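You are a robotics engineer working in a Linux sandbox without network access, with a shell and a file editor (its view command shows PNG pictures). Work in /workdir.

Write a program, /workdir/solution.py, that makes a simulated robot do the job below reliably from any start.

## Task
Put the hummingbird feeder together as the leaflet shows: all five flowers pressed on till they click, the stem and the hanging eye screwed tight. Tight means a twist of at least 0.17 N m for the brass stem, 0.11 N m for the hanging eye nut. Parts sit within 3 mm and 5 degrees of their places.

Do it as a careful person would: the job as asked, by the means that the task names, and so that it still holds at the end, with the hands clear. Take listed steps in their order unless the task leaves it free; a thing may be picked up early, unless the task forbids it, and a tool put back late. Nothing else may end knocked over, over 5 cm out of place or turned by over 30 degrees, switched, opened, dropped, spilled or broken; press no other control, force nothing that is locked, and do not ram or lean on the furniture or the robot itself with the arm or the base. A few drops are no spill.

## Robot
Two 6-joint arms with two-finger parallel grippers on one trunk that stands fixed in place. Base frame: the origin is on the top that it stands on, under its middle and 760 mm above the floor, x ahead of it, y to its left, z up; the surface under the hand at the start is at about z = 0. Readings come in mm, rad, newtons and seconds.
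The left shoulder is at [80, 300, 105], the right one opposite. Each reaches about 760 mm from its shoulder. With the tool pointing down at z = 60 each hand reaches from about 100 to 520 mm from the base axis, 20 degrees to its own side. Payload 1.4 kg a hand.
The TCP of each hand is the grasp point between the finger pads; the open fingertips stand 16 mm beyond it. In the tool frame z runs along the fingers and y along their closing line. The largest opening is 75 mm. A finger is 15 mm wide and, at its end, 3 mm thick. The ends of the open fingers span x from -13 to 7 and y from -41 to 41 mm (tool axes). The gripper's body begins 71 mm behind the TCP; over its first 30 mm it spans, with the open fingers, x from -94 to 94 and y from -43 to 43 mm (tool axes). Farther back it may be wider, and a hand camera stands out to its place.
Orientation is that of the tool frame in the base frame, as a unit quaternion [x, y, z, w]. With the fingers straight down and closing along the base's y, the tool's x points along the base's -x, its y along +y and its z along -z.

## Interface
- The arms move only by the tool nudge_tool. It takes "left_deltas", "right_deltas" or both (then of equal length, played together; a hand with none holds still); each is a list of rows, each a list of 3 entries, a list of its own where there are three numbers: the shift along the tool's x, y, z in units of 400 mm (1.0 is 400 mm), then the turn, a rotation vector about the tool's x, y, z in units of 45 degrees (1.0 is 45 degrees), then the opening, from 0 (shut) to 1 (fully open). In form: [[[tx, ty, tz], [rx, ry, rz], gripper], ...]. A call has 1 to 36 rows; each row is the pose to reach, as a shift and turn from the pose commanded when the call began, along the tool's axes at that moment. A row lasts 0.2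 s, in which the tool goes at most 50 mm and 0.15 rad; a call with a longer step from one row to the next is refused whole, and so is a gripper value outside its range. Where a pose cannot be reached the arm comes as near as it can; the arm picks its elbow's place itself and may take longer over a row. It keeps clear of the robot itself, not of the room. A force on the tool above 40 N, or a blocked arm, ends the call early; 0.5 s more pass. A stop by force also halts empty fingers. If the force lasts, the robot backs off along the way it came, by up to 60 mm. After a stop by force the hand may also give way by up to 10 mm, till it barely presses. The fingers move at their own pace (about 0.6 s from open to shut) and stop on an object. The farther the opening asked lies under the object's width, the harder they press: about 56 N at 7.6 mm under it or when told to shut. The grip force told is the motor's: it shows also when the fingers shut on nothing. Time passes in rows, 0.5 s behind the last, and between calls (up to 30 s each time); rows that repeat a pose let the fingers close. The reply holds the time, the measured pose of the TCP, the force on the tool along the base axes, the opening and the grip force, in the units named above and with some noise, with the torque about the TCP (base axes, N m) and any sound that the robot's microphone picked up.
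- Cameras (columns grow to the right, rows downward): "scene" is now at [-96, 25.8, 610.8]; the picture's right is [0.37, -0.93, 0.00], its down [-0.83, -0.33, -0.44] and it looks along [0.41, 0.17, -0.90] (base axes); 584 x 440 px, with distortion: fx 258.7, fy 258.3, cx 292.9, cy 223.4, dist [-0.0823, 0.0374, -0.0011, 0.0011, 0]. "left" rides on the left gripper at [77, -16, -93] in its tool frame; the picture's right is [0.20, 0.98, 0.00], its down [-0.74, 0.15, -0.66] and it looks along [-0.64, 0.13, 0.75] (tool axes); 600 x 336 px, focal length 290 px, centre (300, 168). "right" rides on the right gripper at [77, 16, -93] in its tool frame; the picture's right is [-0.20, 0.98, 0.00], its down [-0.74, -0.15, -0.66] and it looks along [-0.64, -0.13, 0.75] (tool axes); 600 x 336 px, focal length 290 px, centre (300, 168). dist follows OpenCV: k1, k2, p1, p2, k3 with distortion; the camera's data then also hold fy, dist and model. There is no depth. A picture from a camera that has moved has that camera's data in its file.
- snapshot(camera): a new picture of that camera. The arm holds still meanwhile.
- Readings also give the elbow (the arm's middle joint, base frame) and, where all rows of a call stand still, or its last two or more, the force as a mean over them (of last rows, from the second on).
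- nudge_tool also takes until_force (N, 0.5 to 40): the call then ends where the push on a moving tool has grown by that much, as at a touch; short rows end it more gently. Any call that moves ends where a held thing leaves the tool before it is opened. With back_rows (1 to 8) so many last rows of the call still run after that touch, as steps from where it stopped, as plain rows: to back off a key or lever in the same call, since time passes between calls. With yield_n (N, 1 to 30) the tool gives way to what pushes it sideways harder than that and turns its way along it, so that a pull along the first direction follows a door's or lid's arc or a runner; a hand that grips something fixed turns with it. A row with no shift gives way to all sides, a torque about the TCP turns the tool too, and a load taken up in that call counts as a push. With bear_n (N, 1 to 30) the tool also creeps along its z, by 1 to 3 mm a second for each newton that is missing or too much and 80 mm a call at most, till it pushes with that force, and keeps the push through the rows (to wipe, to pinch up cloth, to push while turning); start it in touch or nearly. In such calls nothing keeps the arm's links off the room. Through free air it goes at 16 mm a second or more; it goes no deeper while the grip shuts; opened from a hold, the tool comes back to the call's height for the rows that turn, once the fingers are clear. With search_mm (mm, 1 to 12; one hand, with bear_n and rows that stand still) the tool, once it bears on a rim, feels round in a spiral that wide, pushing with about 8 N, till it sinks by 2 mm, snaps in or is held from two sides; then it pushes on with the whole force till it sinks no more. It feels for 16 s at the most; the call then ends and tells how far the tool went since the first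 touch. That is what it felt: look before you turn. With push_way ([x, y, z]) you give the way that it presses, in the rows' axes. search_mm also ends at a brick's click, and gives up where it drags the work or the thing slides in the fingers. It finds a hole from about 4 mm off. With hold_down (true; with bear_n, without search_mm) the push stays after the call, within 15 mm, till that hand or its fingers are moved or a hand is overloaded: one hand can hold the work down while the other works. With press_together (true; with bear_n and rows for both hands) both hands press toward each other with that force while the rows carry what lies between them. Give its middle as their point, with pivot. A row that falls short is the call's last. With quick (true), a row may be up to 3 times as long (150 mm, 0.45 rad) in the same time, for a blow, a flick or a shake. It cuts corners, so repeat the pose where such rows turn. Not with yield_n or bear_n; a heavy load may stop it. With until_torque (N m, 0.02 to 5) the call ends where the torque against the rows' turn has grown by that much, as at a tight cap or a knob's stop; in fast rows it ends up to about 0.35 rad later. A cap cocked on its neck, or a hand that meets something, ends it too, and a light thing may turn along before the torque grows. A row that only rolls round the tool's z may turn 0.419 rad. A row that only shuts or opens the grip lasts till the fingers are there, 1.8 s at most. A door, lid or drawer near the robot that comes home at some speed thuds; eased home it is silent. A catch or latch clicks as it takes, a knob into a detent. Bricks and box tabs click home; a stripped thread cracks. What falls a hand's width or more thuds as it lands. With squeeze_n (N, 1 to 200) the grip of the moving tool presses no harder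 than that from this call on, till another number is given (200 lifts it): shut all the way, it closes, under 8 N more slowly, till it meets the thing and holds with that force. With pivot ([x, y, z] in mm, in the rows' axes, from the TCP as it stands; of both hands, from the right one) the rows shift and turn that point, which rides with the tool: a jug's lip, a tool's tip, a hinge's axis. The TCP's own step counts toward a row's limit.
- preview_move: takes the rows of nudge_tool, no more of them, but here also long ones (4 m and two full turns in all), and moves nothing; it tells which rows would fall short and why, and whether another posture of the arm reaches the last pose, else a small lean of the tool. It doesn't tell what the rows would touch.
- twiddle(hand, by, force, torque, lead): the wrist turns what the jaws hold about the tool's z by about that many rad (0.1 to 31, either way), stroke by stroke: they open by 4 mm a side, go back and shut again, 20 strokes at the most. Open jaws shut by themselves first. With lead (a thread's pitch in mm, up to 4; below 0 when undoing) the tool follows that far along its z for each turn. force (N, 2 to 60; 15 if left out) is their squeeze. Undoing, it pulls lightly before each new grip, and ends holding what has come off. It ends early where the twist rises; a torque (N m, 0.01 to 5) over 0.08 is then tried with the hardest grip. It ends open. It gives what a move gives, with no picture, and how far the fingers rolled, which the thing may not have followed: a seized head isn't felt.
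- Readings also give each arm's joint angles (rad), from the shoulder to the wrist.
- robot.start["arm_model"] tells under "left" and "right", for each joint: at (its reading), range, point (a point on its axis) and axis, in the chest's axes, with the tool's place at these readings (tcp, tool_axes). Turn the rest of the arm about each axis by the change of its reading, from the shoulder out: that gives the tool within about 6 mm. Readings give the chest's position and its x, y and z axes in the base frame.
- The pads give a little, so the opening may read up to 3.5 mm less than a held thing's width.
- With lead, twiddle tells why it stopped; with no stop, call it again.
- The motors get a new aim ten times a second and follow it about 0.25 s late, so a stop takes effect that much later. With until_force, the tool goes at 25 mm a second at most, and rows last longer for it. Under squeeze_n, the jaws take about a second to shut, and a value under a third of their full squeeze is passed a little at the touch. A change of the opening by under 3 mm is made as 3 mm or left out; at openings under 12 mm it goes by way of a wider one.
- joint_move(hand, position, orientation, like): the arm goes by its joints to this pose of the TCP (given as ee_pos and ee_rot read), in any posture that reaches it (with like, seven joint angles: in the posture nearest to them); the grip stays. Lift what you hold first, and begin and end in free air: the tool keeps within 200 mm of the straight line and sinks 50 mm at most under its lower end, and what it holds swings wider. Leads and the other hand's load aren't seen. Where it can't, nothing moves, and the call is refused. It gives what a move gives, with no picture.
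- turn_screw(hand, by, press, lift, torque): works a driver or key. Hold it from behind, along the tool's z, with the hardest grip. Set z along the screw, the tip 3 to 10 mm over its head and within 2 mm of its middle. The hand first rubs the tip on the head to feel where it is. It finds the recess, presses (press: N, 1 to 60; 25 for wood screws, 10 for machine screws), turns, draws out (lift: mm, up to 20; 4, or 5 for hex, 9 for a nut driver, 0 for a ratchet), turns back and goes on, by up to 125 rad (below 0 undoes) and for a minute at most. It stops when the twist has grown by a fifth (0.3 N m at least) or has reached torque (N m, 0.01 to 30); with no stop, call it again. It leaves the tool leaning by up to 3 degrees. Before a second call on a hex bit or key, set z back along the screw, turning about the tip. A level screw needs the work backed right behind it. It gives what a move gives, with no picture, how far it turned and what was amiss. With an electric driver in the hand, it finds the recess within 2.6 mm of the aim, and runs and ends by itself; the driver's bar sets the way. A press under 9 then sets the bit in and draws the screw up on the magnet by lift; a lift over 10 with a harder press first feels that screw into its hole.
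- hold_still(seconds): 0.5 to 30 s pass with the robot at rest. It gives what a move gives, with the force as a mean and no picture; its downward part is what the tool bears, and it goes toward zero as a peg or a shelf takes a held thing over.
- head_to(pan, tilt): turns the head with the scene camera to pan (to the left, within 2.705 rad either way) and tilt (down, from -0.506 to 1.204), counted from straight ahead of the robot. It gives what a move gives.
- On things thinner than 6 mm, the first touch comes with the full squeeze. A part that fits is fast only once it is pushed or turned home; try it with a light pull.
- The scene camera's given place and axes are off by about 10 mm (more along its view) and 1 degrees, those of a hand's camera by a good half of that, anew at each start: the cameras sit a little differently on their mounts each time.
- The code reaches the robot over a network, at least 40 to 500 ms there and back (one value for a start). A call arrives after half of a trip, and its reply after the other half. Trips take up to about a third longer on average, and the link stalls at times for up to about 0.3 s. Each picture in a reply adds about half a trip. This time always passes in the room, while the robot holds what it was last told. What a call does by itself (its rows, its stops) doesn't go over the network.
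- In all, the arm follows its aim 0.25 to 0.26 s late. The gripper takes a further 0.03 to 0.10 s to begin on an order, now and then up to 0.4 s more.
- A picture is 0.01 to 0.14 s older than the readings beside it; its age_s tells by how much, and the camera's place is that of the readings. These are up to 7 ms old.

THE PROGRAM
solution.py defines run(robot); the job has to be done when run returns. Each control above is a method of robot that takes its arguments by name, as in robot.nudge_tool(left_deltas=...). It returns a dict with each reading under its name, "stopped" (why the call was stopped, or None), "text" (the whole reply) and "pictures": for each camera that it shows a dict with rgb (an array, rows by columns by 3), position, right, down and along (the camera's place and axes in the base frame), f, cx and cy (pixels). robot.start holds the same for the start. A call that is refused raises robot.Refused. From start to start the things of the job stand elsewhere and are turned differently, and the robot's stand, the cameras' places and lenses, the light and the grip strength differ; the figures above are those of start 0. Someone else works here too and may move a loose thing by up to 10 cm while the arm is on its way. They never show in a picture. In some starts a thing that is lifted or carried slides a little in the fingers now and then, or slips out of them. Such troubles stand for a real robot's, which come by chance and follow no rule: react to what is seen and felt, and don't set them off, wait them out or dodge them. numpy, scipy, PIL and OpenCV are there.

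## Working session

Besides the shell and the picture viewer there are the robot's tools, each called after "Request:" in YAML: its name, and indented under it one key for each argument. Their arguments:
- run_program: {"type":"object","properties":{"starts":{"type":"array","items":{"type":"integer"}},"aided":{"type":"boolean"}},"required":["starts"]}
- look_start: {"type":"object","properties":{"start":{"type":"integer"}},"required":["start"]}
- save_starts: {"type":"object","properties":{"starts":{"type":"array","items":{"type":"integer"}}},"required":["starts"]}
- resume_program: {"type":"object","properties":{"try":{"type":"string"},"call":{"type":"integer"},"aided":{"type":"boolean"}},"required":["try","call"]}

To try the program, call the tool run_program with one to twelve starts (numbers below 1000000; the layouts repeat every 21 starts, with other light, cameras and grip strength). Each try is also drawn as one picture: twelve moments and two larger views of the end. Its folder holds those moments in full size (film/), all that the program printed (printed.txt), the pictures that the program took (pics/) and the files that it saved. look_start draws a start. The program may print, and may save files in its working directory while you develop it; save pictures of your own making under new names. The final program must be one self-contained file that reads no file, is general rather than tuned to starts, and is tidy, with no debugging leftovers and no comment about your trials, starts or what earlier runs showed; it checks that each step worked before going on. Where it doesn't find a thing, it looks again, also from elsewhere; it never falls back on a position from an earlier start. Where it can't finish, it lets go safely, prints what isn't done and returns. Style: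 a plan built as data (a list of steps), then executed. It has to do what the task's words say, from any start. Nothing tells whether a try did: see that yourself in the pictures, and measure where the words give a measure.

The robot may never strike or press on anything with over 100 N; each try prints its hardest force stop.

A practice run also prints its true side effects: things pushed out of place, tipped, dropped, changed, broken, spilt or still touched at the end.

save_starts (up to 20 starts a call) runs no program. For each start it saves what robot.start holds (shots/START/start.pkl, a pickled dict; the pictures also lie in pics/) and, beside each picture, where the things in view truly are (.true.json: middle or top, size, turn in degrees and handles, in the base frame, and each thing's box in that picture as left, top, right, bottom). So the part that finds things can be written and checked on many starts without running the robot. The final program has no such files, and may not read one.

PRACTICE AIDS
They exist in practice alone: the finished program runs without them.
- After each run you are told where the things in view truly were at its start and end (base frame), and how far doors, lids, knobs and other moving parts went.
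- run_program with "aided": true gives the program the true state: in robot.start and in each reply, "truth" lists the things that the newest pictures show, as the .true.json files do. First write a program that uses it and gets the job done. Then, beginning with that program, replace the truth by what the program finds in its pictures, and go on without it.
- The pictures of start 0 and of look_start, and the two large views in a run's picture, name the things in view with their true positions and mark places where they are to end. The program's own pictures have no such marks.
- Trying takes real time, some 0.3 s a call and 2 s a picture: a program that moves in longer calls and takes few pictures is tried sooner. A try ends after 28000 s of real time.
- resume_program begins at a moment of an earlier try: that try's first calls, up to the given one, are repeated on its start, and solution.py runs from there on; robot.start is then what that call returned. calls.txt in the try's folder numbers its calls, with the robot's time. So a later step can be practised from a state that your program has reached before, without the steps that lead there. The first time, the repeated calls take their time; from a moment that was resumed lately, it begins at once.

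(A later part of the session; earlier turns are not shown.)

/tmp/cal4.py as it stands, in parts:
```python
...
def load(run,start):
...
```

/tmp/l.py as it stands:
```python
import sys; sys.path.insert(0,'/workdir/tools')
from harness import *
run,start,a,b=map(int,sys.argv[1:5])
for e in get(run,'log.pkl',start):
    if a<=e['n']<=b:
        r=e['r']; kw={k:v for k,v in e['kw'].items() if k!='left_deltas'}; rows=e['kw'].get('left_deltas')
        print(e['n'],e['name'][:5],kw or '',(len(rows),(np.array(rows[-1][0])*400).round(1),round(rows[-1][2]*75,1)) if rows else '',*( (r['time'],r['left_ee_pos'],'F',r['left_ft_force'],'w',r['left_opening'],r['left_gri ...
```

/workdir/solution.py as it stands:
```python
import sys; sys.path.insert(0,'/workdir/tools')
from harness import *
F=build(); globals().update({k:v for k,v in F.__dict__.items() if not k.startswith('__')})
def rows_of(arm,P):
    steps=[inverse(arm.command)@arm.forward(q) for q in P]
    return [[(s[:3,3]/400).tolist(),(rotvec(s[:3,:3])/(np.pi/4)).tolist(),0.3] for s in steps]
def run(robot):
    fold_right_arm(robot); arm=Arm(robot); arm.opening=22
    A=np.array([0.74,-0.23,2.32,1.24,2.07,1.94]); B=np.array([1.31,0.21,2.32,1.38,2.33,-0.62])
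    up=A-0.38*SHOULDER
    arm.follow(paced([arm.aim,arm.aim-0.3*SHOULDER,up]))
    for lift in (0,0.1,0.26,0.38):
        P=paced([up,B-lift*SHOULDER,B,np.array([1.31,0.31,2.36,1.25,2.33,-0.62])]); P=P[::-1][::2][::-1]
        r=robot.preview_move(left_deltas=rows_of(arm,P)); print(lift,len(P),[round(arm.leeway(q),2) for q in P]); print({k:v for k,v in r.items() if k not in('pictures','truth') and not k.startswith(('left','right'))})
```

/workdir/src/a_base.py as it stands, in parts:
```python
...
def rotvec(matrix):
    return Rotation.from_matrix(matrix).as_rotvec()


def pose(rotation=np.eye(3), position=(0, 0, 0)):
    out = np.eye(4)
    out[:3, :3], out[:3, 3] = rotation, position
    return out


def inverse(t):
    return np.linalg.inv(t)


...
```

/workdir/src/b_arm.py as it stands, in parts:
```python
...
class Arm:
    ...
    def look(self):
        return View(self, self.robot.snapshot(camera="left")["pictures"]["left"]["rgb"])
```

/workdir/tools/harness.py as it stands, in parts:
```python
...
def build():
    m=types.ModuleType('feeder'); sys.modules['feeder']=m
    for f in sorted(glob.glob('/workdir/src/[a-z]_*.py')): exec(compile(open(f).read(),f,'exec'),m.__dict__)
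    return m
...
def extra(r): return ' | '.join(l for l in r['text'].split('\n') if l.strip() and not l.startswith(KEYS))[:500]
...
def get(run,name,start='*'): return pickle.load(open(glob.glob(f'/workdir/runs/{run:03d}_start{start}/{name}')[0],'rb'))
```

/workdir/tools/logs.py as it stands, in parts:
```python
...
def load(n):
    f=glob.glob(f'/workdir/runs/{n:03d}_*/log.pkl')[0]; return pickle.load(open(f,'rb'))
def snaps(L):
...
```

Request:
run_program:
  starts: [74]
  aided: true

```text
start 74: the program ran to its end; ended at 9 s after 6 calls; force stops 0; side effects: none; picture: runs/048_start74/film.png
truly, at the start (base frame, mm): feeder basin middle [185.0, -134.0, 35.0], turned 66.0 degrees; feeder cover middle [218.0, 435.0, 15.0], turned -94.0 degrees; ant moat cup middle [300.0, 237.0, 18.0], turned -90.0 degrees; yellow flower port middle [168.0, 262.0, 13.0], turned 0.0 degrees; yellow flower port middle [168.0, 201.0, 13.0], turned 0.0 degrees; yellow flower port middle [167.0, 112.0, 13.0], turned -65.0 degrees; yellow flower port middle [220.0, 269.0, 13.0], turned 57.0 degrees; yellow flower port middle [228.0, 201.0, 13.0], turned 0.0 degrees; brass stem middle [294.0, 163.0, 15.0], turned 64.0 degrees; hanging eye nut middle [230.0, 140.0, 24.0], turned 0.0 degrees; hummingbird feeder leaflet middle [512.0, 219.0, 133.0], turned -90.0 degrees; cream jug middle [400.0, -420.0, 73.0], turned -160.0 degrees; cup of rice middle [240.0, -330.0, 26.0], turned 0.0 degrees; tray of feeder parts middle [240.0, 202.0, 8.0], turned -90.0 degrees; juice glass middle [492.0, -120.0, 54.0], turned -90.0 degrees; citrus press middle [493.0, -120.0, 111.0], turned -90.0 degrees
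truly, at the end (base frame, mm): feeder basin middle [185.0, -134.0, 35.0], turned 66.0 degrees; feeder cover middle [218.0, 435.0, 15.0], turned -94.0 degrees; ant moat cup middle [300.0, 237.0, 18.0], turned -90.0 degrees; yellow flower port middle [168.0, 262.0, 13.0], turned 0.0 degrees; yellow flower port middle [168.0, 201.0, 13.0], turned 0.0 degrees; yellow flower port middle [167.0, 112.0, 13.0], turned -65.0 degrees; yellow flower port middle [220.0, 269.0, 13.0], turned 57.0 degrees; yellow flower port middle [228.0, 201.0, 13.0], turned 0.0 degrees; brass stem middle [294.0, 163.0, 15.0], turned 64.0 degrees; hanging eye nut middle [230.0, 140.0, 24.0], turned 0.0 degrees; tray of feeder parts middle [240.0, 202.0, 8.0], turned -90.0 degrees; hummingbird feeder leaflet middle [512.0, 219.0, 133.0], turned -90.0 degrees; glass water bottle middle [285.0, 615.0, 153.0], turned 20.0 degrees; glass globe vase middle [455.0, 575.0, 122.0], turned 0.0 degrees; juice glass middle [492.0, -120.0, 54.0], turned -90.0 degrees; wire bail middle [285.0, 615.0, 299.0], turned to 0.0 degrees (shut 0.0, open 115.0)
truly, parts that move: wire bail turns from 0 (shut) to 115 (open) degrees: 0 at the start, 0 to 0 on the way, 0 at the end
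0 13 [np.float64(0.15), np.float64(0.28), np.float64(0.27), np.float64(0.26), np.float64(0.24), np.float64(0.09), np.float64(-0.1), np.float64(-0.0), np.float64(0.19), np.float64(0.17), np.float64(0.16), np.float64(0.22), np.float64(0.19)]
{'stopped': None, 'text': "left hand would fall short: row 7, 8, 9, 10, 11, 12, 13 (row 7: the arm would meet the robot's body; short by 2.0 mm and 0.087 rad; another posture of the arm reaches the last pose)"}
0.1 13 [np.float64(0.2), np.float64(0.28), np.float64(0.27), np.float64(0.25), np.float64(0.24), np.float64(-0.04), np.float64(-0.1), np.float64(0.13), np.float64(0.18), np.float64(0.17), np.float64(0.16), np.float64(0.22), np.float64(0.19)]
{'stopped': None, 'text': "left hand would fall short: row 7, 8, 9, 10, 11, 12, 13 (row 7: the arm would meet the robot's body; short by 6.0 mm and 0.262 rad; another posture of the arm reaches the last pose)"}
0.26 14 [np.float64(0.2), np.float64(0.28), np.float64(0.27), np.float64(0.25), np.float64(0.24), np.float64(-0.05), np.float64(-0.12), np.float64(0.1), np.float64(0.18), np.float64(0.17), np.float64(0.16), np.float64(0.16), np.float64(0.22), np.float64(0.19)]
{'stopped': None, 'text': "left hand would fall short: row 7, 8, 9, 10, 11, 12, 13, 14 (row 7: the arm would meet the robot's body; short by 6.0 mm and 0.244 rad; another posture of the arm reaches the last pose)"}
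0.38 15 [np.float64(0.15), np.float64(0.28), np.float64(0.27), np.float64(0.26), np.float64(0.24), np.float64(0.08), np.float64(-0.14), np.float64(-0.05), np.float64(0.19), np.float64(0.17), np.float64(0.16), np.float64(0.16), np.float64(0.16), np.float64(0.22), np.float64(0.19)]
{'stopped': None, 'text': "left hand would fall short: row 7, 8, 9, 10, 11, 12, 13, 14, 15 (row 7: the arm would meet the robot's body; short by 2.0 mm and 0.07 rad; another posture of the arm reaches the last pose)"}
```

```bash
cd /workdir; cat runs/041_start0/solution.py; ls runs/041_start0 runs/040_start0 runs/039_start0; ls /tmp/*.py | tr '\n' ' '
```

```text
import sys,re; sys.path.insert(0,'/workdir/tools')
from harness import *
F=build()
def run(robot):
    arm=F.Arm(robot); out=[]; t0=time.time(); g=np.random.default_rng(1)
    while len(out)<700 and time.time()-t0<520:
        z=g.choice([g.uniform(8,40),g.uniform(8,90),g.uniform(60,200)]); tilt=g.uniform(-25,32)
        if len(out)%2:
            b=g.uniform(-50,70); az=b+g.choice([g.uniform(-110,110),g.uniform(-10,70)])
            P=[np.array([60,300,z])+r*F.heading(b) for r in np.linspace(225,50,36)]
        else:
            b=g.uniform(-45,75); P=[np.array([0,0,z])+r*F.heading(b) for r in np.linspace(225,50,36)]
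            az=arm.outward(P[18])+g.uniform(-105,105)
        poses=[F.pose(F.hand_rotation(az,tilt),p) for p in P]
        if arm.joints_for(poses[0]) is None: continue
        steps=[F.inverse(arm.command)@t for t in poses]
        rows=[[(s[:3,3]/400).tolist(),(F.rotvec(s[:3,:3])/(np.pi/4)).tolist(),1.0] for s in steps]
        try: r=robot.preview_move(left_deltas=rows)['text']
        except robot.Refused as e: r='REFUSED '+str(e)
        out.append((poses,r))
    dump('prev.pkl',out); print(len(out),time.time()-t0)
runs/039_start0:
calls.txt
film
film.png
pics
printed.txt
solution.py

runs/040_start0:
calls.txt
film
film.png
pics
prev.pkl
printed.txt
solution.py

runs/041_start0:
calls.txt
film
film.png
pics
prev.pkl
printed.txt
solution.py
/tmp/a.py /tmp/cal.py /tmp/cal2.py /tmp/cal3.py /tmp/cal4.py /tmp/cal5.py /tmp/cal6.py /tmp/cal7.py /tmp/d.py /tmp/d1.py /tmp/eyes.py /tmp/fz.py /tmp/g1.py /tmp/l.py /tmp/m74.py /tmp/mc.py /tmp/o.py /tmp/oor.py /tmp/probe74.py /tmp/pv.py /tmp/rec.py /tmp/rec2.py /tmp/s.py /tmp/seat.py /tmp/selfc.py /tmp/selfp.py /tmp/selfq.py /tmp/selfr.py /tmp/stub.py /tmp/t.py /tmp/t1.py /tmp/t10.py /tmp/t11.py /tmp/t12.py /tmp/t13.py /tmp/t14.py /tmp/t15.py /tmp/t16.py /tmp/t17.py /tmp/t18.py /tmp/t19.py /tmp/t2.py /tmp/t20.py /tmp/t3.py /tmp/t4.py /tmp/t5.py /tmp/t6.py /tmp/t7.py /tmp/t8.py /tmp/t9.py /tmp/tr.py /tmp/tray1.py /tmp/tray2.py /tmp/tray3.py /tmp/up.py /tmp/v.py 
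```

```bash
cd /workdir; awk '{printf "%s:%s%s ", $1,$2,substr($4,1,1)}' runs/047_start48/calls.txt | cut -c1-2600; echo; python3 - <<'E'
import glob,json,numpy as np
fs=sorted(glob.glob('/workdir/runs/047_start48/pics/*left.json'))
print(' '.join(f[-13:-10]+str(np.round(json.load(open(f))['position']).astype(int).tolist()).replace(' ','') for f in fs[14:75]))
E
```

```text
1:3.6n 2:4.7n 3:6.1n 4:12.9n 5:13.0s 6:19.1n 7:19.2s 8:27.3n 9:31.5n 10:31.7s 11:39.3n 12:39.5s 13:46.1n 14:46.3s 15:52.1n 16:52.2s 17:58.3n 18:58.5s 19:64.1n 20:64.2s 21:72.3n 22:73.4n 23:73.5s 24:79.0n 25:79.1s 26:84.5n 27:84.7s 28:91.1n 29:91.3s 30:97.1n 31:97.3s 32:102.8n 33:102.9s 34:116.8n 35:116.9s 36:118.7n 37:120.8n 38:122.0n 39:123.5n 40:125.1n 41:129.2n 42:130.8n 43:132.3n 44:133.5n 45:135.8n 46:138.5n 47:138.6s 48:145.0n 49:145.2s 50:148.1n 51:149.4n 52:150.6n 53:152.5n 54:154.1n 55:162.9n 56:164.2n 57:164.3s 58:166.5n 59:171.2n 60:171.3s 61:172.9n 62:173.9n 63:175.0n 64:176.1n 65:177.9n 66:182.4n 67:183.8n 68:188.3n 69:190.8n 70:193.0n 71:194.1n 72:195.3n 73:196.8n 74:199.6n 75:199.8s 76:205.7n 77:205.8s 78:209.9n 79:210.9n 80:212.2n 81:213.6n 82:215.3n 83:223.6n 84:223.7s 85:228.7n 86:228.8s 87:230.2n 88:231.3n 89:232.4n 90:233.4n 91:235.3n 92:235.4s 93:240.0n 94:241.5n 95:241.6s 96:246.4n 97:248.1n 98:248.2s 99:249.8n 100:251.1n 101:252.3n 102:254.8n 103:256.1n 104:258.3n 105:262.3n 106:262.4s 107:265.7n 108:265.8s 109:269.3n 110:269.4s 111:274.9n 112:275.1s 113:277.9n 114:278.1s 115:286.3n 116:287.6n 117:287.7s 118:292.6n 119:292.8s 120:296.6n 121:296.8s 122:299.9n 123:300.0s 124:303.8n 125:303.9s 126:307.5n 127:307.7s 128:313.8n 129:314.0s 130:317.1n 131:317.3s 132:320.4n 133:320.6s 134:324.8n 135:324.9s 136:328.4n 137:328.6s 138:331.7n 139:331.9s 140:345.4n 141:345.5s 142:346.6n 143:348.9n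 144:353.0n 145:353.1s 146:356.4n 147:356.5s 148:360.0n 149:360.2s 150:365.1n 151:365.3s 152:368.3n 153:368.5s 154:376.9n 155:378.2n 156:378.4s 157:383.3n 158:383.5s 159:387.5n 160:387.6s 161:391.0n 162:391.1s 163:395.0n 164:395.1s 165:398.6n 166:398.7s 167:404.9n 168:405.0s 169:408.2n 170:408.4s 171:411.7n 172:411.8s 173:416.2n 174:416.3s 175:420.1n 176:420.3s 177:423.6n 178:423.7s 179:436.4n 180:436.5s 181:439.9n 182:440.9n 183:442.2n 184:443.8n 185:445.5n 186:453.4n 187:453.6s 188:458.4n 189:458.5s 190:459.9n 191:461.0n 192:462.1n 193:463.1n 194:465.0n 195:465.1s 196:466.8n 197:468.0n 198:469.2n 199:471.3n 200:472.6n 201:474.0n 202:477.2n 203:477.4s 204:482.8n 205:483.0s 206:485.8n 207:486.9n 208:488.1n 209:489.8n 210:491.4n 211:500.1n 212:500.2s 213:505.0n 214:505.2s 215:506.8n 216:507.9n 217:508.9n 218:510.2n 219:512.2n 220:512.4s 221:517.0n 222:518.5n 223:518.8s 224:523.4n 225:525.3n 226:525.4s 227:527.0n 228:528.3n 229:529.5n 230:531.6n 231:532.8n 232:534.3n 233:537.5n 234:537.7s 235:542.5n 236:542.6s 237:545.9n 238:546.9n 239:548.2n 240:549.6n 241:551.3n 242:559.7n 243:559.9s 244:564.7n 245:564.8s 246:566.6n 247:567.7n 248:568.7n 249:569.8n 250

048[296,21,231] 051[256,-38,152] 066[130,76,181] 068[246,347,142] 078[245,101,186] 081[136,60,173] 099[126,79,185] 102[163,184,155] 110[155,14,178] 112[156,13,154] 118[154,15,150] 122[154,15,148] 126[155,12,142] 135[68,190,269] 137[-13,124,273] 139[110,107,222] 141[142,404,204] 144[238,496,246] 147[210,305,242] 150[307,404,262] 152[253,271,223] 154[301,166,254] 156[190,109,254] 158[170,-65,254] 161[123,5,223] 163[155,113,226] 165[158,253,233] 167[311,237,242] 169[254,73,208] 172[279,28,226] 174[164,140,154] 179[69,189,267] 181[-11,122,271] 183[110,108,222] 185[157,366,203] 187[254,459,244] 191[225,270,244] 193[325,368,260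] 195[269,236,224] 197[317,129,256] 199[207,72,255] 202[187,-102,254] 204[140,-32,224] 206[173,76,226] 208[176,216,234] 210[328,201,241] 213[273,36,207] 215[296,-9,227] 217[193,193,152] 225[172,63,171] 227[175,60,152] 233[174,60,141] 242[123,82,184] 244[223,248,152] 252[134,107,173] 254[136,103,153] 260[136,104,147] 263[136,104,147] 266[136,104,142] 275[124,82,185] 277[256,270,150]
```

```bash
cd /workdir; cat > /tmp/pp.py <<'E'
import cv2,glob,numpy as np,json,sys
d=sys.argv[1]; ns=eval(sys.argv[2]); box=eval(sys.argv[3]) if len(sys.argv)>3 else (0,0,600,336); ims=[]
for n in ns:
    f=f'/workdir/runs/{d}/pics/{n:03d}_left.png'
    im=cv2.imread(f)[::-1,::-1][box[1]:box[3],box[0]:box[2]].copy(); k=450/im.shape[1]; im=cv2.resize(im,None,fx=k,fy=k,interpolation=cv2.INTER_CUBIC); cv2.putText(im,str(n),(3,14),0,.45,(255,255,255),1); ims.append(im)
while len(ims)%3: ims.append(ims[0]*0)
cv2.imwrite('/workdir/view/a.png',np.vstack([np.hstack(ims[i:i+3]) for i in range(0,len(ims),3)]))
E
python3 /tmp/pp.py 047_start48 "99,110,112,118,122,126,135,137,139" "(130,60,470,336)"
```

```text
(no output)
```

View /workdir/view/a.png

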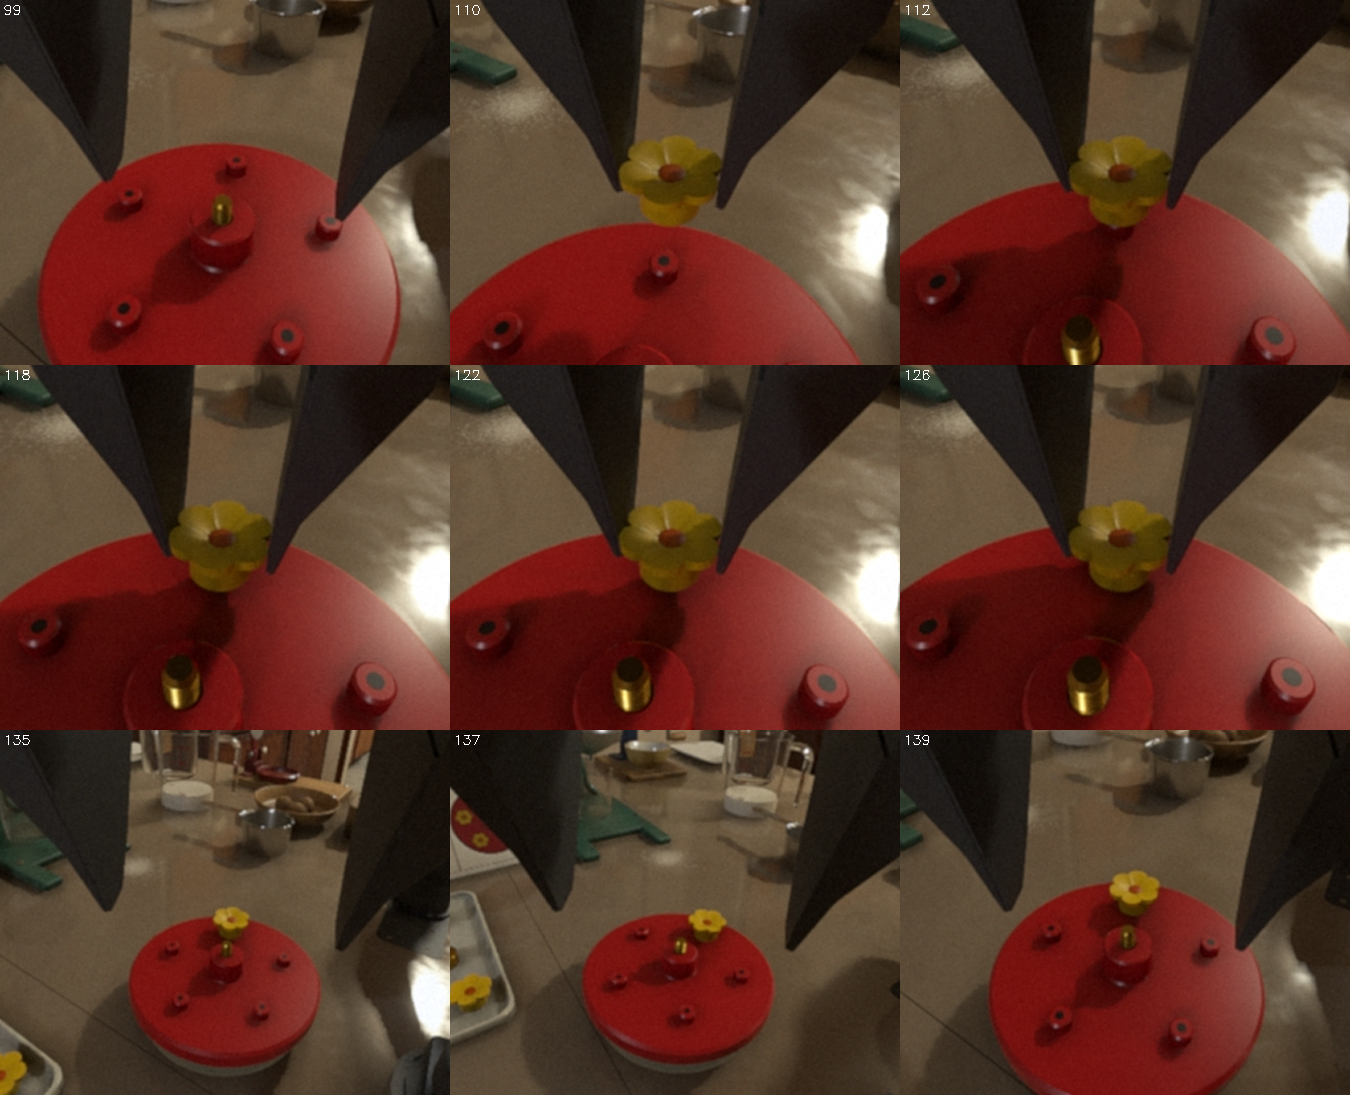

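```bash
cd /workdir; python3 /tmp/l.py 33 2 158 172 160; grep -n "^\[16[0-9]\]" runs/033_start2/dev.txt | cut -c1-200; python3 - <<'E'
import sys; sys.path.insert(0,'/workdir/tools')
from harness import *
import os
# force before/after the release in every dev run
out=[]
for d in sorted(glob.glob('/workdir/runs/04[3-6]_start*')):
    if not os.path.exists(d+'/log.pkl'): continue
    L=pickle.load(open(d+'/log.pkl','rb'))
    for i,e in enumerate(L[:-2]):
        if 'snap' in e['r'].get('text','').replace('snapshot',''): out.append(np.r_[e['r']['left_ft_force'],L[i+1]['r']['left_ft_force'],len(L[i+1]['kw'].get('left_deltas',[])),L[i+2]['r']['left_ft_force']])
out=np.array(out); print(len(out)); print(np.percentile(out,[0,5,50,95,100],axis=0))
E
```

```text
158 nudge  (3, array([ 1.4, -1.7,  3.9]), 0.0) 400.9 [200.2, -61.5, 76.8] F [-1.7, 5.8, -1.6] w 31.1 27.5 
159 nudge  (2, array([ 2.9,  2.9, -0.1]), 0.0) 402.2 [200.6, -59.2, 75.1] F [-0.5, 2.0, -0.2] w 31.1 26.6 
160 nudge  (2, array([-4. , -3.1,  0.3]), 0.0) 403.4 [200.5, -61.2, 76.9] F [-2.0, 5.3, -1.3] w 31.1 27.1 
161 nudge  (8, array([ 4.4, -0.2, 13.4]), 0.0) 405.9 [200.3, -62.3, 67.5] F [0.4, -0.2, 1.1] w 31.1 27.5 
162 nudge  (3, array([5. , 0.4, 6.6]), 0.0) 407.4 [200.1, -62.3, 66.4] F [0.9, -0.9, 4.7] w 31.1 27.2 
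163 snaps {'camera': 'left'}  taken
164 nudge  (3, array([ 8.4,  0.6, 10.9]), 0.0) 409.5 [199.8, -62.4, 65.5] F [-0.8, 2.5, 8.2] w 31.1 27.5 
165 nudge  (3, array([6.6, 0.5, 8.7]), 0.0) 410.9 [200.2, -61.9, 64.9] F [1.0, -0.8, 13.2] w 31.1 27.0 
166 nudge  (3, array([6.6, 0.4, 8.6]), 0.0) 412.4 [199.8, -62.2, 64.4] F [0.1, 1.0, 16.7] w 31.1 26.9 
167 nudge  (3, array([6.5, 0.4, 8.5]), 0.0) 413.9 [199.5, -62.1, 62.7] F [0.3, 1.4, 19.2] w 30.8 27.4 heard: snap
168 nudge  (8, array([-28.7,  -1.9, -46.3]), 0.0) 416.6 [207.0, -65.5, 72.3] F [1.0, 1.0, 0.9] w 30.8 26.5 stops so far: 1, the hardest at 57 N | stopped in row 8 (left hand): the force on the tool passed its limit at 57 N (the readings are from after the stop); the 
169 nudge  (2, array([ 0.,  0., -0.]), 0.0) 417.9 [206.9, -65.5, 72.1] F [0.3, 0.5, -0.1] w 30.8 26.4 stops so far: 1, the hardest at 57 N
170 nudge  (3, array([0, 0, 0]), 44.8) 419.6 [206.8, -65.5, 72.0] F [0.7, 0.7, 0.7] w 44.8 0.1 stops so far: 1, the hardest at 57 N
171 nudge  (8, array([-13.3,   3.4, -57.7]), 44.8) 422.0 [207.7, -61.0, 128.9] F [-2.0, 4.8, -2.0] w 44.8 0.0 stops so far: 1, the hardest at 57 N
172 nudge  (13, array([ 180. ,   -9.3, -116.4]), 75.0) 425.9 [121.8, 114.9, 206.5] F [2.6, -1.9, 4.3] w 74.9 0.1 stops so far: 1, the hardest at 57 N
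75:[160]   home miss [-0.17 -0.27  1.37] bias [ 0.43 -0.97] calls 3
76:[163]   fit sight_held flower s0.98 [202.3 -60.5  42.7] lean 0.6 yaw -11 marks e0 | 
77:[163]   held grip [-1.8  0.4  4.9] axis [-0.18  0.02 -0.98]
78:[163]   fit sight_feeder feeder s0.64 [184.2 -12.9   1. ] lean 0.1 yaw -141 marks d2 | basin[188, -15, 35]t0y92
79:[163] lower flower ON from rest [0.96 0.1  1.23] dither [0. 0.] F [0.9, -0.9, 4.7]
80:[167]    text heard: snap
81:[167] fast flower push 20.0 F [0.3, 1.4, 19.2]
82:[168]    text stops so far: 1, the hardest at 57 N | stopped in row 8 (left hand): the force on the tool passed its limit at 57 N (the readings are from after the stop); the commanded pose is now t
83:[168] TROUBLE stopped in row 8 (left hand): the force on the tool passed its limit at 57 N (the readings are from after the stop); the commanded pose is now the measured one in do>let_go | stops so
90
[[-2.8  -3.1  14.   -3.3  -3.4  -1.4   6.   -2.8  -2.   -1.3 ]
 [-1.45 -1.31 14.95 -1.45 -2.5  -0.6   6.45 -1.51 -1.42 -0.46]
 [-0.3   0.55 18.45 -0.05  1.2   1.95  7.    0.    0.7   1.05]
 [ 1.51  2.95 21.86  1.45  4.    4.25  8.    1.1   2.85  2.71]
 [ 2.3   4.4  22.9   2.5   6.    5.7  10.    1.3   3.7   3.2 ]]
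```

```bash
cd /workdir; cat > solution.py <<'E'
import sys; sys.path.insert(0,'/workdir/tools')
from harness import *
def run(robot):
    L={e['n']:e for e in get(33,'log.pkl',2)}
    print(robot.start['left_ee_pos'],robot.start['left_ft_force'],robot.start['time'])
    print([(np.round(np.array(r[0])*400,1).tolist(),np.round(np.array(r[1])*45,1).tolist()) for r in L[168]['kw']['left_deltas']])
    r=robot.nudge_tool(**L[168]['kw']); print(r['left_ee_pos'],r['left_ft_force'],r['time'],extra(r))
    r=robot.snapshot(camera='left'); print([(t['name'],t['centre'],t['tilt']) for t in r['truth'] if t['name'].startswith(('feeder','yellow'))])
E
sed -n 165,169p runs/033_start2/calls.txt
```

```text
165 410.9 s nudge_tool
166 412.4 s nudge_tool
167 413.9 s nudge_tool
168 416.6 s nudge_tool
169 417.9 s nudge_tool
```

Request:
resume_program:
  try: "033_start2"
  call: 167
  aided: true

```text
start 2: the program ran to its end; ended at 417 s after 2 calls; force stops 0; side effects: hf flower2 is still touched; picture: runs/049_start2/film.png
truly, at the start (base frame, mm): feeder basin middle [336.0, -116.0, 35.0], turned 100.0 degrees; feeder cover middle [293.0, 447.0, 15.0], turned 165.0 degrees; ant moat cup middle [394.0, 275.0, 18.0], turned -64.0 degrees; yellow flower port middle [268.0, 262.0, 13.0], turned 0.0 degrees; yellow flower port middle [268.0, 201.0, 13.0], turned 0.0 degrees; yellow flower port middle [268.0, 140.0, 13.0], turned 0.0 degrees; yellow flower port middle [322.0, 275.0, 13.0], turned 50.0 degrees; yellow flower port middle [328.0, 201.0, 13.0], turned 0.0 degrees; brass stem middle [395.0, 172.0, 15.0], turned -120.0 degrees; hanging eye nut middle [401.0, 115.0, 16.0], turned -96.0 degrees; cup of rice middle [340.0, -330.0, 26.0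], turned 0.0 degrees; tray of feeder parts middle [340.0, 202.0, 8.0], turned -90.0 degrees; cream jug middle [500.0, -420.0, 73.0], turned -160.0 degrees; hummingbird feeder leaflet middle [594.0, 208.0, 133.0], turned -88.0 degrees; walnut middle [334.0, -480.0, 23.0], turned 90.0 degrees; nut bowl middle [310.0, -480.0, 21.0], turned 0.0 degrees
truly, at the end (base frame, mm): feeder basin middle [188.0, -15.0, 35.0], turned 92.0 degrees; feeder cover middle [188.0, -15.0, 43.0], turned 57.0 degrees; yellow flower port middle [148.0, -47.0, 49.0], turned -76.0 degrees; yellow flower port middle [206.0, -62.0, 49.0], turned -9.0 degrees; yellow flower port middle [328.0, 201.0, 13.0], turned 0.0 degrees; cup of rice middle [340.0, -330.0, 26.0], turned 0.0 degrees; cream jug middle [500.0, -420.0, 73.0], turned -160.0 degrees; walnut middle [334.0, -480.0, 23.0], turned 90.0 degrees; nut bowl middle [310.0, -480.0, 21.0], turned 0.0 degrees; juice glass middle [592.0, -120.0, 54.0], turned -90.0 degrees; tray of feeder parts middle [340.0, 202.0, 8.0], turned -90.0 degrees; citrus press middle [593.0, -120.0, 111.0], turned -90.0 degrees; nutcracker middle [385.0, -650.0, 39.0], turned -90.0 degrees; butter churn middle [681.0, -578.0, 127.0], turned -90.0 degrees; yellow t-shirt middle [102.0, -579.0, 38.0], its own corners (two of the hem, then the upper outer ends) [[40.0, -578.0, 7.0], [95.0, -572.0, 6.0], [134.0, -673.0, 6.0], [59.0, -507.0, 6.0]], the middle of its top edge [190.0, -598.0, 7.0], 20% lying open; shallow wicker basket middle [100.0, -582.0, 30.0], turned -90.0 degrees
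truly, parts that move: wire bail turns from 0 (shut) to 115 (open) degrees: 0 at the start, 0 to 0 on the way, 0 at the end
[199.6, -62.0, 62.8] [0.7, 0.6, 20.0] 413.9
[([-4.7, -0.3, -6.5], [0.1, -1.4, -0.0]), ([-9.3, -0.6, -13.2], [0.2, -2.8, -0.0]), ([-13.7, -0.9, -20.1], [0.3, -4.2, -0.0]), ([-18.0, -1.2, -27.0], [0.4, -5.7, -0.0]), ([-22.1, -1.5, -34.1], [0.5, -7.1, -0.0]), ([-26.1, -1.8, -41.4], [0.6, -8.5, -0.0]), ([-28.7, -1.9, -46.3], [0.7, -9.4, -0.0]), ([-28.7, -1.9, -46.3], [0.7, -9.4, -0.0])]
[200.5, -62.4, 65.4] [0.7, -0.3, 1.1] 416.3 
[('feeder basin', [188.0, -15.0, 35.0], 0), ('feeder cover', [188.0, -15.0, 43.0], 0), ('yellow flower port', [268.0, 262.0, 13.0], 0), ('yellow flower port', [148.0, -47.0, 49.0], 0), ('yellow flower port', [206.0, -62.0, 49.0], 1), ('yellow flower port', [322.0, 275.0, 13.0], 0), ('yellow flower port', [328.0, 201.0, 13.0], 0)]
```

```bash
cd /workdir; cat > solution.py <<'E'
import sys; sys.path.insert(0,'/workdir/tools')
from harness import *
F=build()
def run(robot):
    L={e['n']:e for e in get(33,'log.pkl',2)}
    rows=L[168]['kw']['left_deltas']
    T=[np.eye(4)]+[F.pose(F.Rotation.from_rotvec(np.array(r[1])*np.pi/4).as_matrix(),np.array(r[0])*400) for r in rows]
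    def go(a,bs):
        S=[F.inverse(T[a])@T[b] for b in bs]
        return robot.nudge_tool(left_deltas=[[(s[:3,3]/400).tolist(),(F.rotvec(s[:3,:3])/(np.pi/4)).tolist(),0.0] for s in S])
    for i in range(70):
        r=go(0,range(1,9)); print(i,r['left_ee_pos'],r['left_ft_force'],r['left_opening'],extra(r)) if i%7==0 or r['stopped'] else 0
        if r['stopped']: break
        r=go(8,range(6,-1,-1))
        if r['stopped']: print('pressing',i,extra(r)); break
    r=robot.snapshot(camera='left'); print([(t['name'],t['centre'],t['tilt']) for t in r['truth'] if t['name'].startswith(('feeder','yellow'))])
E
```

```text
(no output)
```

Request:
resume_program:
  try: "033_start2"
  call: 167
  aided: true

```text
start 2: the program crashed; ended at 659 s after 104 calls; force stops 1, the hardest at 174 N; side effects: none; picture: runs/050_start2/film.png
truly, at the start (base frame, mm): feeder basin middle [336.0, -116.0, 35.0], turned 100.0 degrees; feeder cover middle [293.0, 447.0, 15.0], turned 165.0 degrees; ant moat cup middle [394.0, 275.0, 18.0], turned -64.0 degrees; yellow flower port middle [268.0, 262.0, 13.0], turned 0.0 degrees; yellow flower port middle [268.0, 201.0, 13.0], turned 0.0 degrees; yellow flower port middle [268.0, 140.0, 13.0], turned 0.0 degrees; yellow flower port middle [322.0, 275.0, 13.0], turned 50.0 degrees; yellow flower port middle [328.0, 201.0, 13.0], turned 0.0 degrees; brass stem middle [395.0, 172.0, 15.0], turned -120.0 degrees; hanging eye nut middle [401.0, 115.0, 16.0], turned -96.0 degrees; cup of rice middle [340.0, -330.0, 26.0], turned 0.0 degrees; tray of feeder parts middle [340.0, 202.0, 8.0], turned -90.0 degrees; cream jug middle [500.0, -420.0, 73.0], turned -160.0 degrees; hummingbird feeder leaflet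 middle [594.0, 208.0, 133.0], turned -88.0 degrees; walnut middle [334.0, -480.0, 23.0], turned 90.0 degrees; nut bowl middle [310.0, -480.0, 21.0], turned 0.0 degrees
truly, at the end (base frame, mm): feeder basin middle [197.0, -25.0, 35.0], turned 45.0 degrees; feeder cover middle [196.0, -25.0, 43.0], turned -69.0 degrees; yellow flower port middle [193.0, 26.0, 49.0], turned 159.0 degrees; yellow flower port middle [-3.0, -151.0, 14.0], turned 102.0 degrees; yellow flower port middle [328.0, 201.0, 13.0], turned 0.0 degrees; cup of rice middle [340.0, -330.0, 26.0], turned 0.0 degrees; cream jug middle [500.0, -420.0, 73.0], turned -160.0 degrees; walnut middle [334.0, -480.0, 23.0], turned 90.0 degrees; nut bowl middle [310.0, -480.0, 21.0], turned 0.0 degrees; juice glass middle [592.0, -120.0, 54.0], turned -90.0 degrees; citrus press middle [593.0, -120.0, 111.0], turned -90.0 degrees; tray of feeder parts middle [340.0, 202.0, 8.0], turned -90.0 degrees; nutcracker middle [385.0, -650.0, 39.0], turned -90.0 degrees; butter churn middle [681.0, -578.0, 127.0], turned -90.0 degrees; yellow t-shirt middle [102.0, -579.0, 38.0], its own corners (two of the hem, then the upper outer ends) [[40.0, -578.0, 7.0], [95.0, -572.0, 6.0], [134.0, -673.0, 6.0], [59.0, -507.0, 6.0]], the middle of its top edge [190.0, -598.0, 7.0], 20% lying open; shallow wicker basket middle [100.0, -582.0, 30.0], turned -90.0 degrees
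0 [200.5, -62.4, 65.4] [0.7, -0.3, 1.1] 30.8 
7 [200.8, -62.3, 65.1] [-0.9, 2.3, 0.2] 30.8 
14 [200.7, -62.2, 65.0] [-0.8, 1.4, 0.9] 30.8 
21 [201.2, -61.9, 64.9] [0.6, 2.0, -0.5] 30.8 
28 [201.0, -62.0, 64.9] [-0.4, 1.2, 0.4] 30.8 
35 [200.6, -61.9, 64.9] [0.5, -0.2, 0.5] 30.8 
42 [201.7, -61.5, 64.9] [-1.5, 2.5, -0.8] 30.8 
49 [201.7, -61.6, 64.8] [-1.5, 2.7, -0.4] 30.8 
51 [193.4, -77.2, 84.8] [-0.8, -0.4, 2.9] 48.6 heard: pop | stops so far: 1, the hardest at 174 N | stopped in row 8 (left hand): the force on the tool passed its limit at 174 N (the readings are from after the stop); the commanded pose is now the measured one
Traceback (most recent call last):
  File "solution.py", line 16, in run
    r=robot.snapshot(camera='left'); print([(t['name'],t['centre'],t['tilt']) for t in r['truth'] if t['name'].startswith(('feeder','yellow'))])
                                                                   ~^^^^^^^^
KeyError: 'tilt'
```

```bash
cd /workdir; cat > /tmp/cyc.py <<'E'
import sys; sys.path.insert(0,'/workdir/tools')
from harness import *
F=build()
class Cyc:
    def __init__(s,robot):
        L={e['n']:e for e in get(33,'log.pkl',2)}; s.robot=robot; s.at=0
        rows=L[168]['kw']['left_deltas']
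        s.T=[np.eye(4)]+[F.pose(F.Rotation.from_rotvec(np.array(r[1])*np.pi/4).as_matrix(),np.array(r[0])*400) for r in rows]
    def go(s,bs,opening=0.0,**k):
        S=[F.inverse(s.T[s.at])@s.T[b] for b in bs]; s.at=list(bs)[-1]
        O=opening if isinstance(opening,list) else [opening]*len(S)
        s.r=s.robot.nudge_tool(left_deltas=[[(t[:3,3]/400).tolist(),(F.rotvec(t[:3,:3])/(np.pi/4)).tolist(),o/75] for t,o in zip(S,O)],**k)
        return s.r['stopped']
    def show(s,*a): r=s.r; print(*a,r['time'],r['left_ee_pos'],r['left_ft_force'],r['left_opening'],extra(r)[:170])
    def truth(s):
        r=s.robot.snapshot(camera='left'); print([(t['name'][:9],t['centre'],t.get('tilt')) for t in r['truth'] if t['name'].startswith(('feeder','yellow'))])
E
cat > solution.py <<'E'
import sys; sys.path.insert(0,'/tmp')
from cyc import *
def run(robot):
    c=Cyc(robot); c.go(range(1,9)); c.show('released')
    for i in range(20):
        stop=c.go([8]*36); c.show(i) if stop or i%4==0 else 0
        if stop: break
    c.truth()
E
```

```text
(no output)
```

Request:
resume_program:
  try: "033_start2"
  call: 167
  aided: true

```text
start 2: the program ran to its end; ended at 578 s after 22 calls; force stops 0; side effects: hf flower2 is still touched; picture: runs/051_start2/film.png
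truly, at the start (base frame, mm): feeder basin middle [336.0, -116.0, 35.0], turned 100.0 degrees; feeder cover middle [293.0, 447.0, 15.0], turned 165.0 degrees; ant moat cup middle [394.0, 275.0, 18.0], turned -64.0 degrees; yellow flower port middle [268.0, 262.0, 13.0], turned 0.0 degrees; yellow flower port middle [268.0, 201.0, 13.0], turned 0.0 degrees; yellow flower port middle [268.0, 140.0, 13.0], turned 0.0 degrees; yellow flower port middle [322.0, 275.0, 13.0], turned 50.0 degrees; yellow flower port middle [328.0, 201.0, 13.0], turned 0.0 degrees; brass stem middle [395.0, 172.0, 15.0], turned -120.0 degrees; hanging eye nut middle [401.0, 115.0, 16.0], turned -96.0 degrees; cup of rice middle [340.0, -330.0, 26.0], turned 0.0 degrees; tray of feeder parts middle [340.0, 202.0, 8.0], turned -90.0 degrees; cream jug middle [500.0, -420.0, 73.0], turned -160.0 degrees; hummingbird feeder leaflet middle [594.0, 208.0, 133.0], turned -88.0 degrees; walnut middle [334.0, -480.0, 23.0], turned 90.0 degrees; nut bowl middle [310.0, -480.0, 21.0], turned 0.0 degrees
truly, at the end (base frame, mm): feeder basin middle [188.0, -15.0, 35.0], turned 92.0 degrees; feeder cover middle [187.0, -15.0, 43.0], turned 56.0 degrees; yellow flower port middle [147.0, -47.0, 49.0], turned -76.0 degrees; yellow flower port middle [205.0, -63.0, 49.0], turned -9.0 degrees; yellow flower port middle [328.0, 201.0, 13.0], turned 0.0 degrees; cup of rice middle [340.0, -330.0, 26.0], turned 0.0 degrees; cream jug middle [500.0, -420.0, 73.0], turned -160.0 degrees; walnut middle [334.0, -480.0, 23.0], turned 90.0 degrees; nut bowl middle [310.0, -480.0, 21.0], turned 0.0 degrees; juice glass middle [592.0, -120.0, 54.0], turned -90.0 degrees; tray of feeder parts middle [340.0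, 202.0, 8.0], turned -90.0 degrees; citrus press middle [593.0, -120.0, 111.0], turned -90.0 degrees; nutcracker middle [385.0, -650.0, 39.0], turned -90.0 degrees; butter churn middle [681.0, -578.0, 127.0], turned -90.0 degrees; yellow t-shirt middle [102.0, -579.0, 38.0], its own corners (two of the hem, then the upper outer ends) [[40.0, -578.0, 7.0], [95.0, -572.0, 6.0], [134.0, -673.0, 6.0], [59.0, -507.0, 6.0]], the middle of its top edge [190.0, -598.0, 7.0], 20% lying open; shallow wicker basket middle [100.0, -582.0, 30.0], turned -90.0 degrees
released 416.3 [200.5, -62.4, 65.4] [0.7, -0.3, 1.1] 30.8 
0 424.4 [200.4, -62.3, 65.3] [1.1, -0.2, 2.2] 30.8 
4 456.6 [200.2, -62.4, 65.3] [1.4, -0.4, 1.5] 30.8 
8 488.9 [200.1, -62.4, 65.2] [0.6, -0.3, 1.6] 30.8 
12 521.1 [200.3, -62.5, 65.2] [0.2, 0.1, 0.4] 30.8 
16 553.4 [200.2, -62.7, 65.2] [0.0, 1.2, 0.6] 30.8 
[('feeder ba', [188.0, -15.0, 35.0], 0), ('feeder co', [187.0, -15.0, 43.0], 0), ('yellow fl', [147.0, -47.0, 49.0], 0), ('yellow fl', [205.0, -63.0, 49.0], 0), ('yellow fl', [328.0, 201.0, 13.0], 0), ('yellow t-', [102.0, -579.0, 38.0], None)]
```

```bash
cd /workdir; ls; wc -l src/*; cat /tmp/cyc.py; cat solution.py | head -50
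```

```text
old
pics
runs
shots
solution.py
src
start0
tools
view
  121 src/a_base.py
  246 src/b_arm.py
  163 src/c_vision.py
  124 src/d_calib.py
  162 src/e_shapes.py
  202 src/f_find.py
  245 src/g_motion.py
  171 src/h_watch.py
  395 src/i_job.py
 1829 total
import sys; sys.path.insert(0,'/workdir/tools')
from harness import *
F=build()
class Cyc:
    def __init__(s,robot):
        L={e['n']:e for e in get(33,'log.pkl',2)}; s.robot=robot; s.at=0
        rows=L[168]['kw']['left_deltas']
        s.T=[np.eye(4)]+[F.pose(F.Rotation.from_rotvec(np.array(r[1])*np.pi/4).as_matrix(),np.array(r[0])*400) for r in rows]
    def go(s,bs,opening=0.0,**k):
        S=[F.inverse(s.T[s.at])@s.T[b] for b in bs]; s.at=list(bs)[-1]
        O=opening if isinstance(opening,list) else [opening]*len(S)
        s.r=s.robot.nudge_tool(left_deltas=[[(t[:3,3]/400).tolist(),(F.rotvec(t[:3,:3])/(np.pi/4)).tolist(),o/75] for t,o in zip(S,O)],**k)
        return s.r['stopped']
    def show(s,*a): r=s.r; print(*a,r['time'],r['left_ee_pos'],r['left_ft_force'],r['left_opening'],extra(r)[:170])
    def truth(s):
        r=s.robot.snapshot(camera='left'); print([(t['name'][:9],t['centre'],t.get('tilt')) for t in r['truth'] if t['name'].startswith(('feeder','yellow'))])
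import sys; sys.path.insert(0,'/tmp')
from cyc import *
def run(robot):
    c=Cyc(robot); c.go(range(1,9)); c.show('released')
    for i in range(20):
        stop=c.go([8]*36); c.show(i) if stop or i%4==0 else 0
        if stop: break
    c.truth()
```

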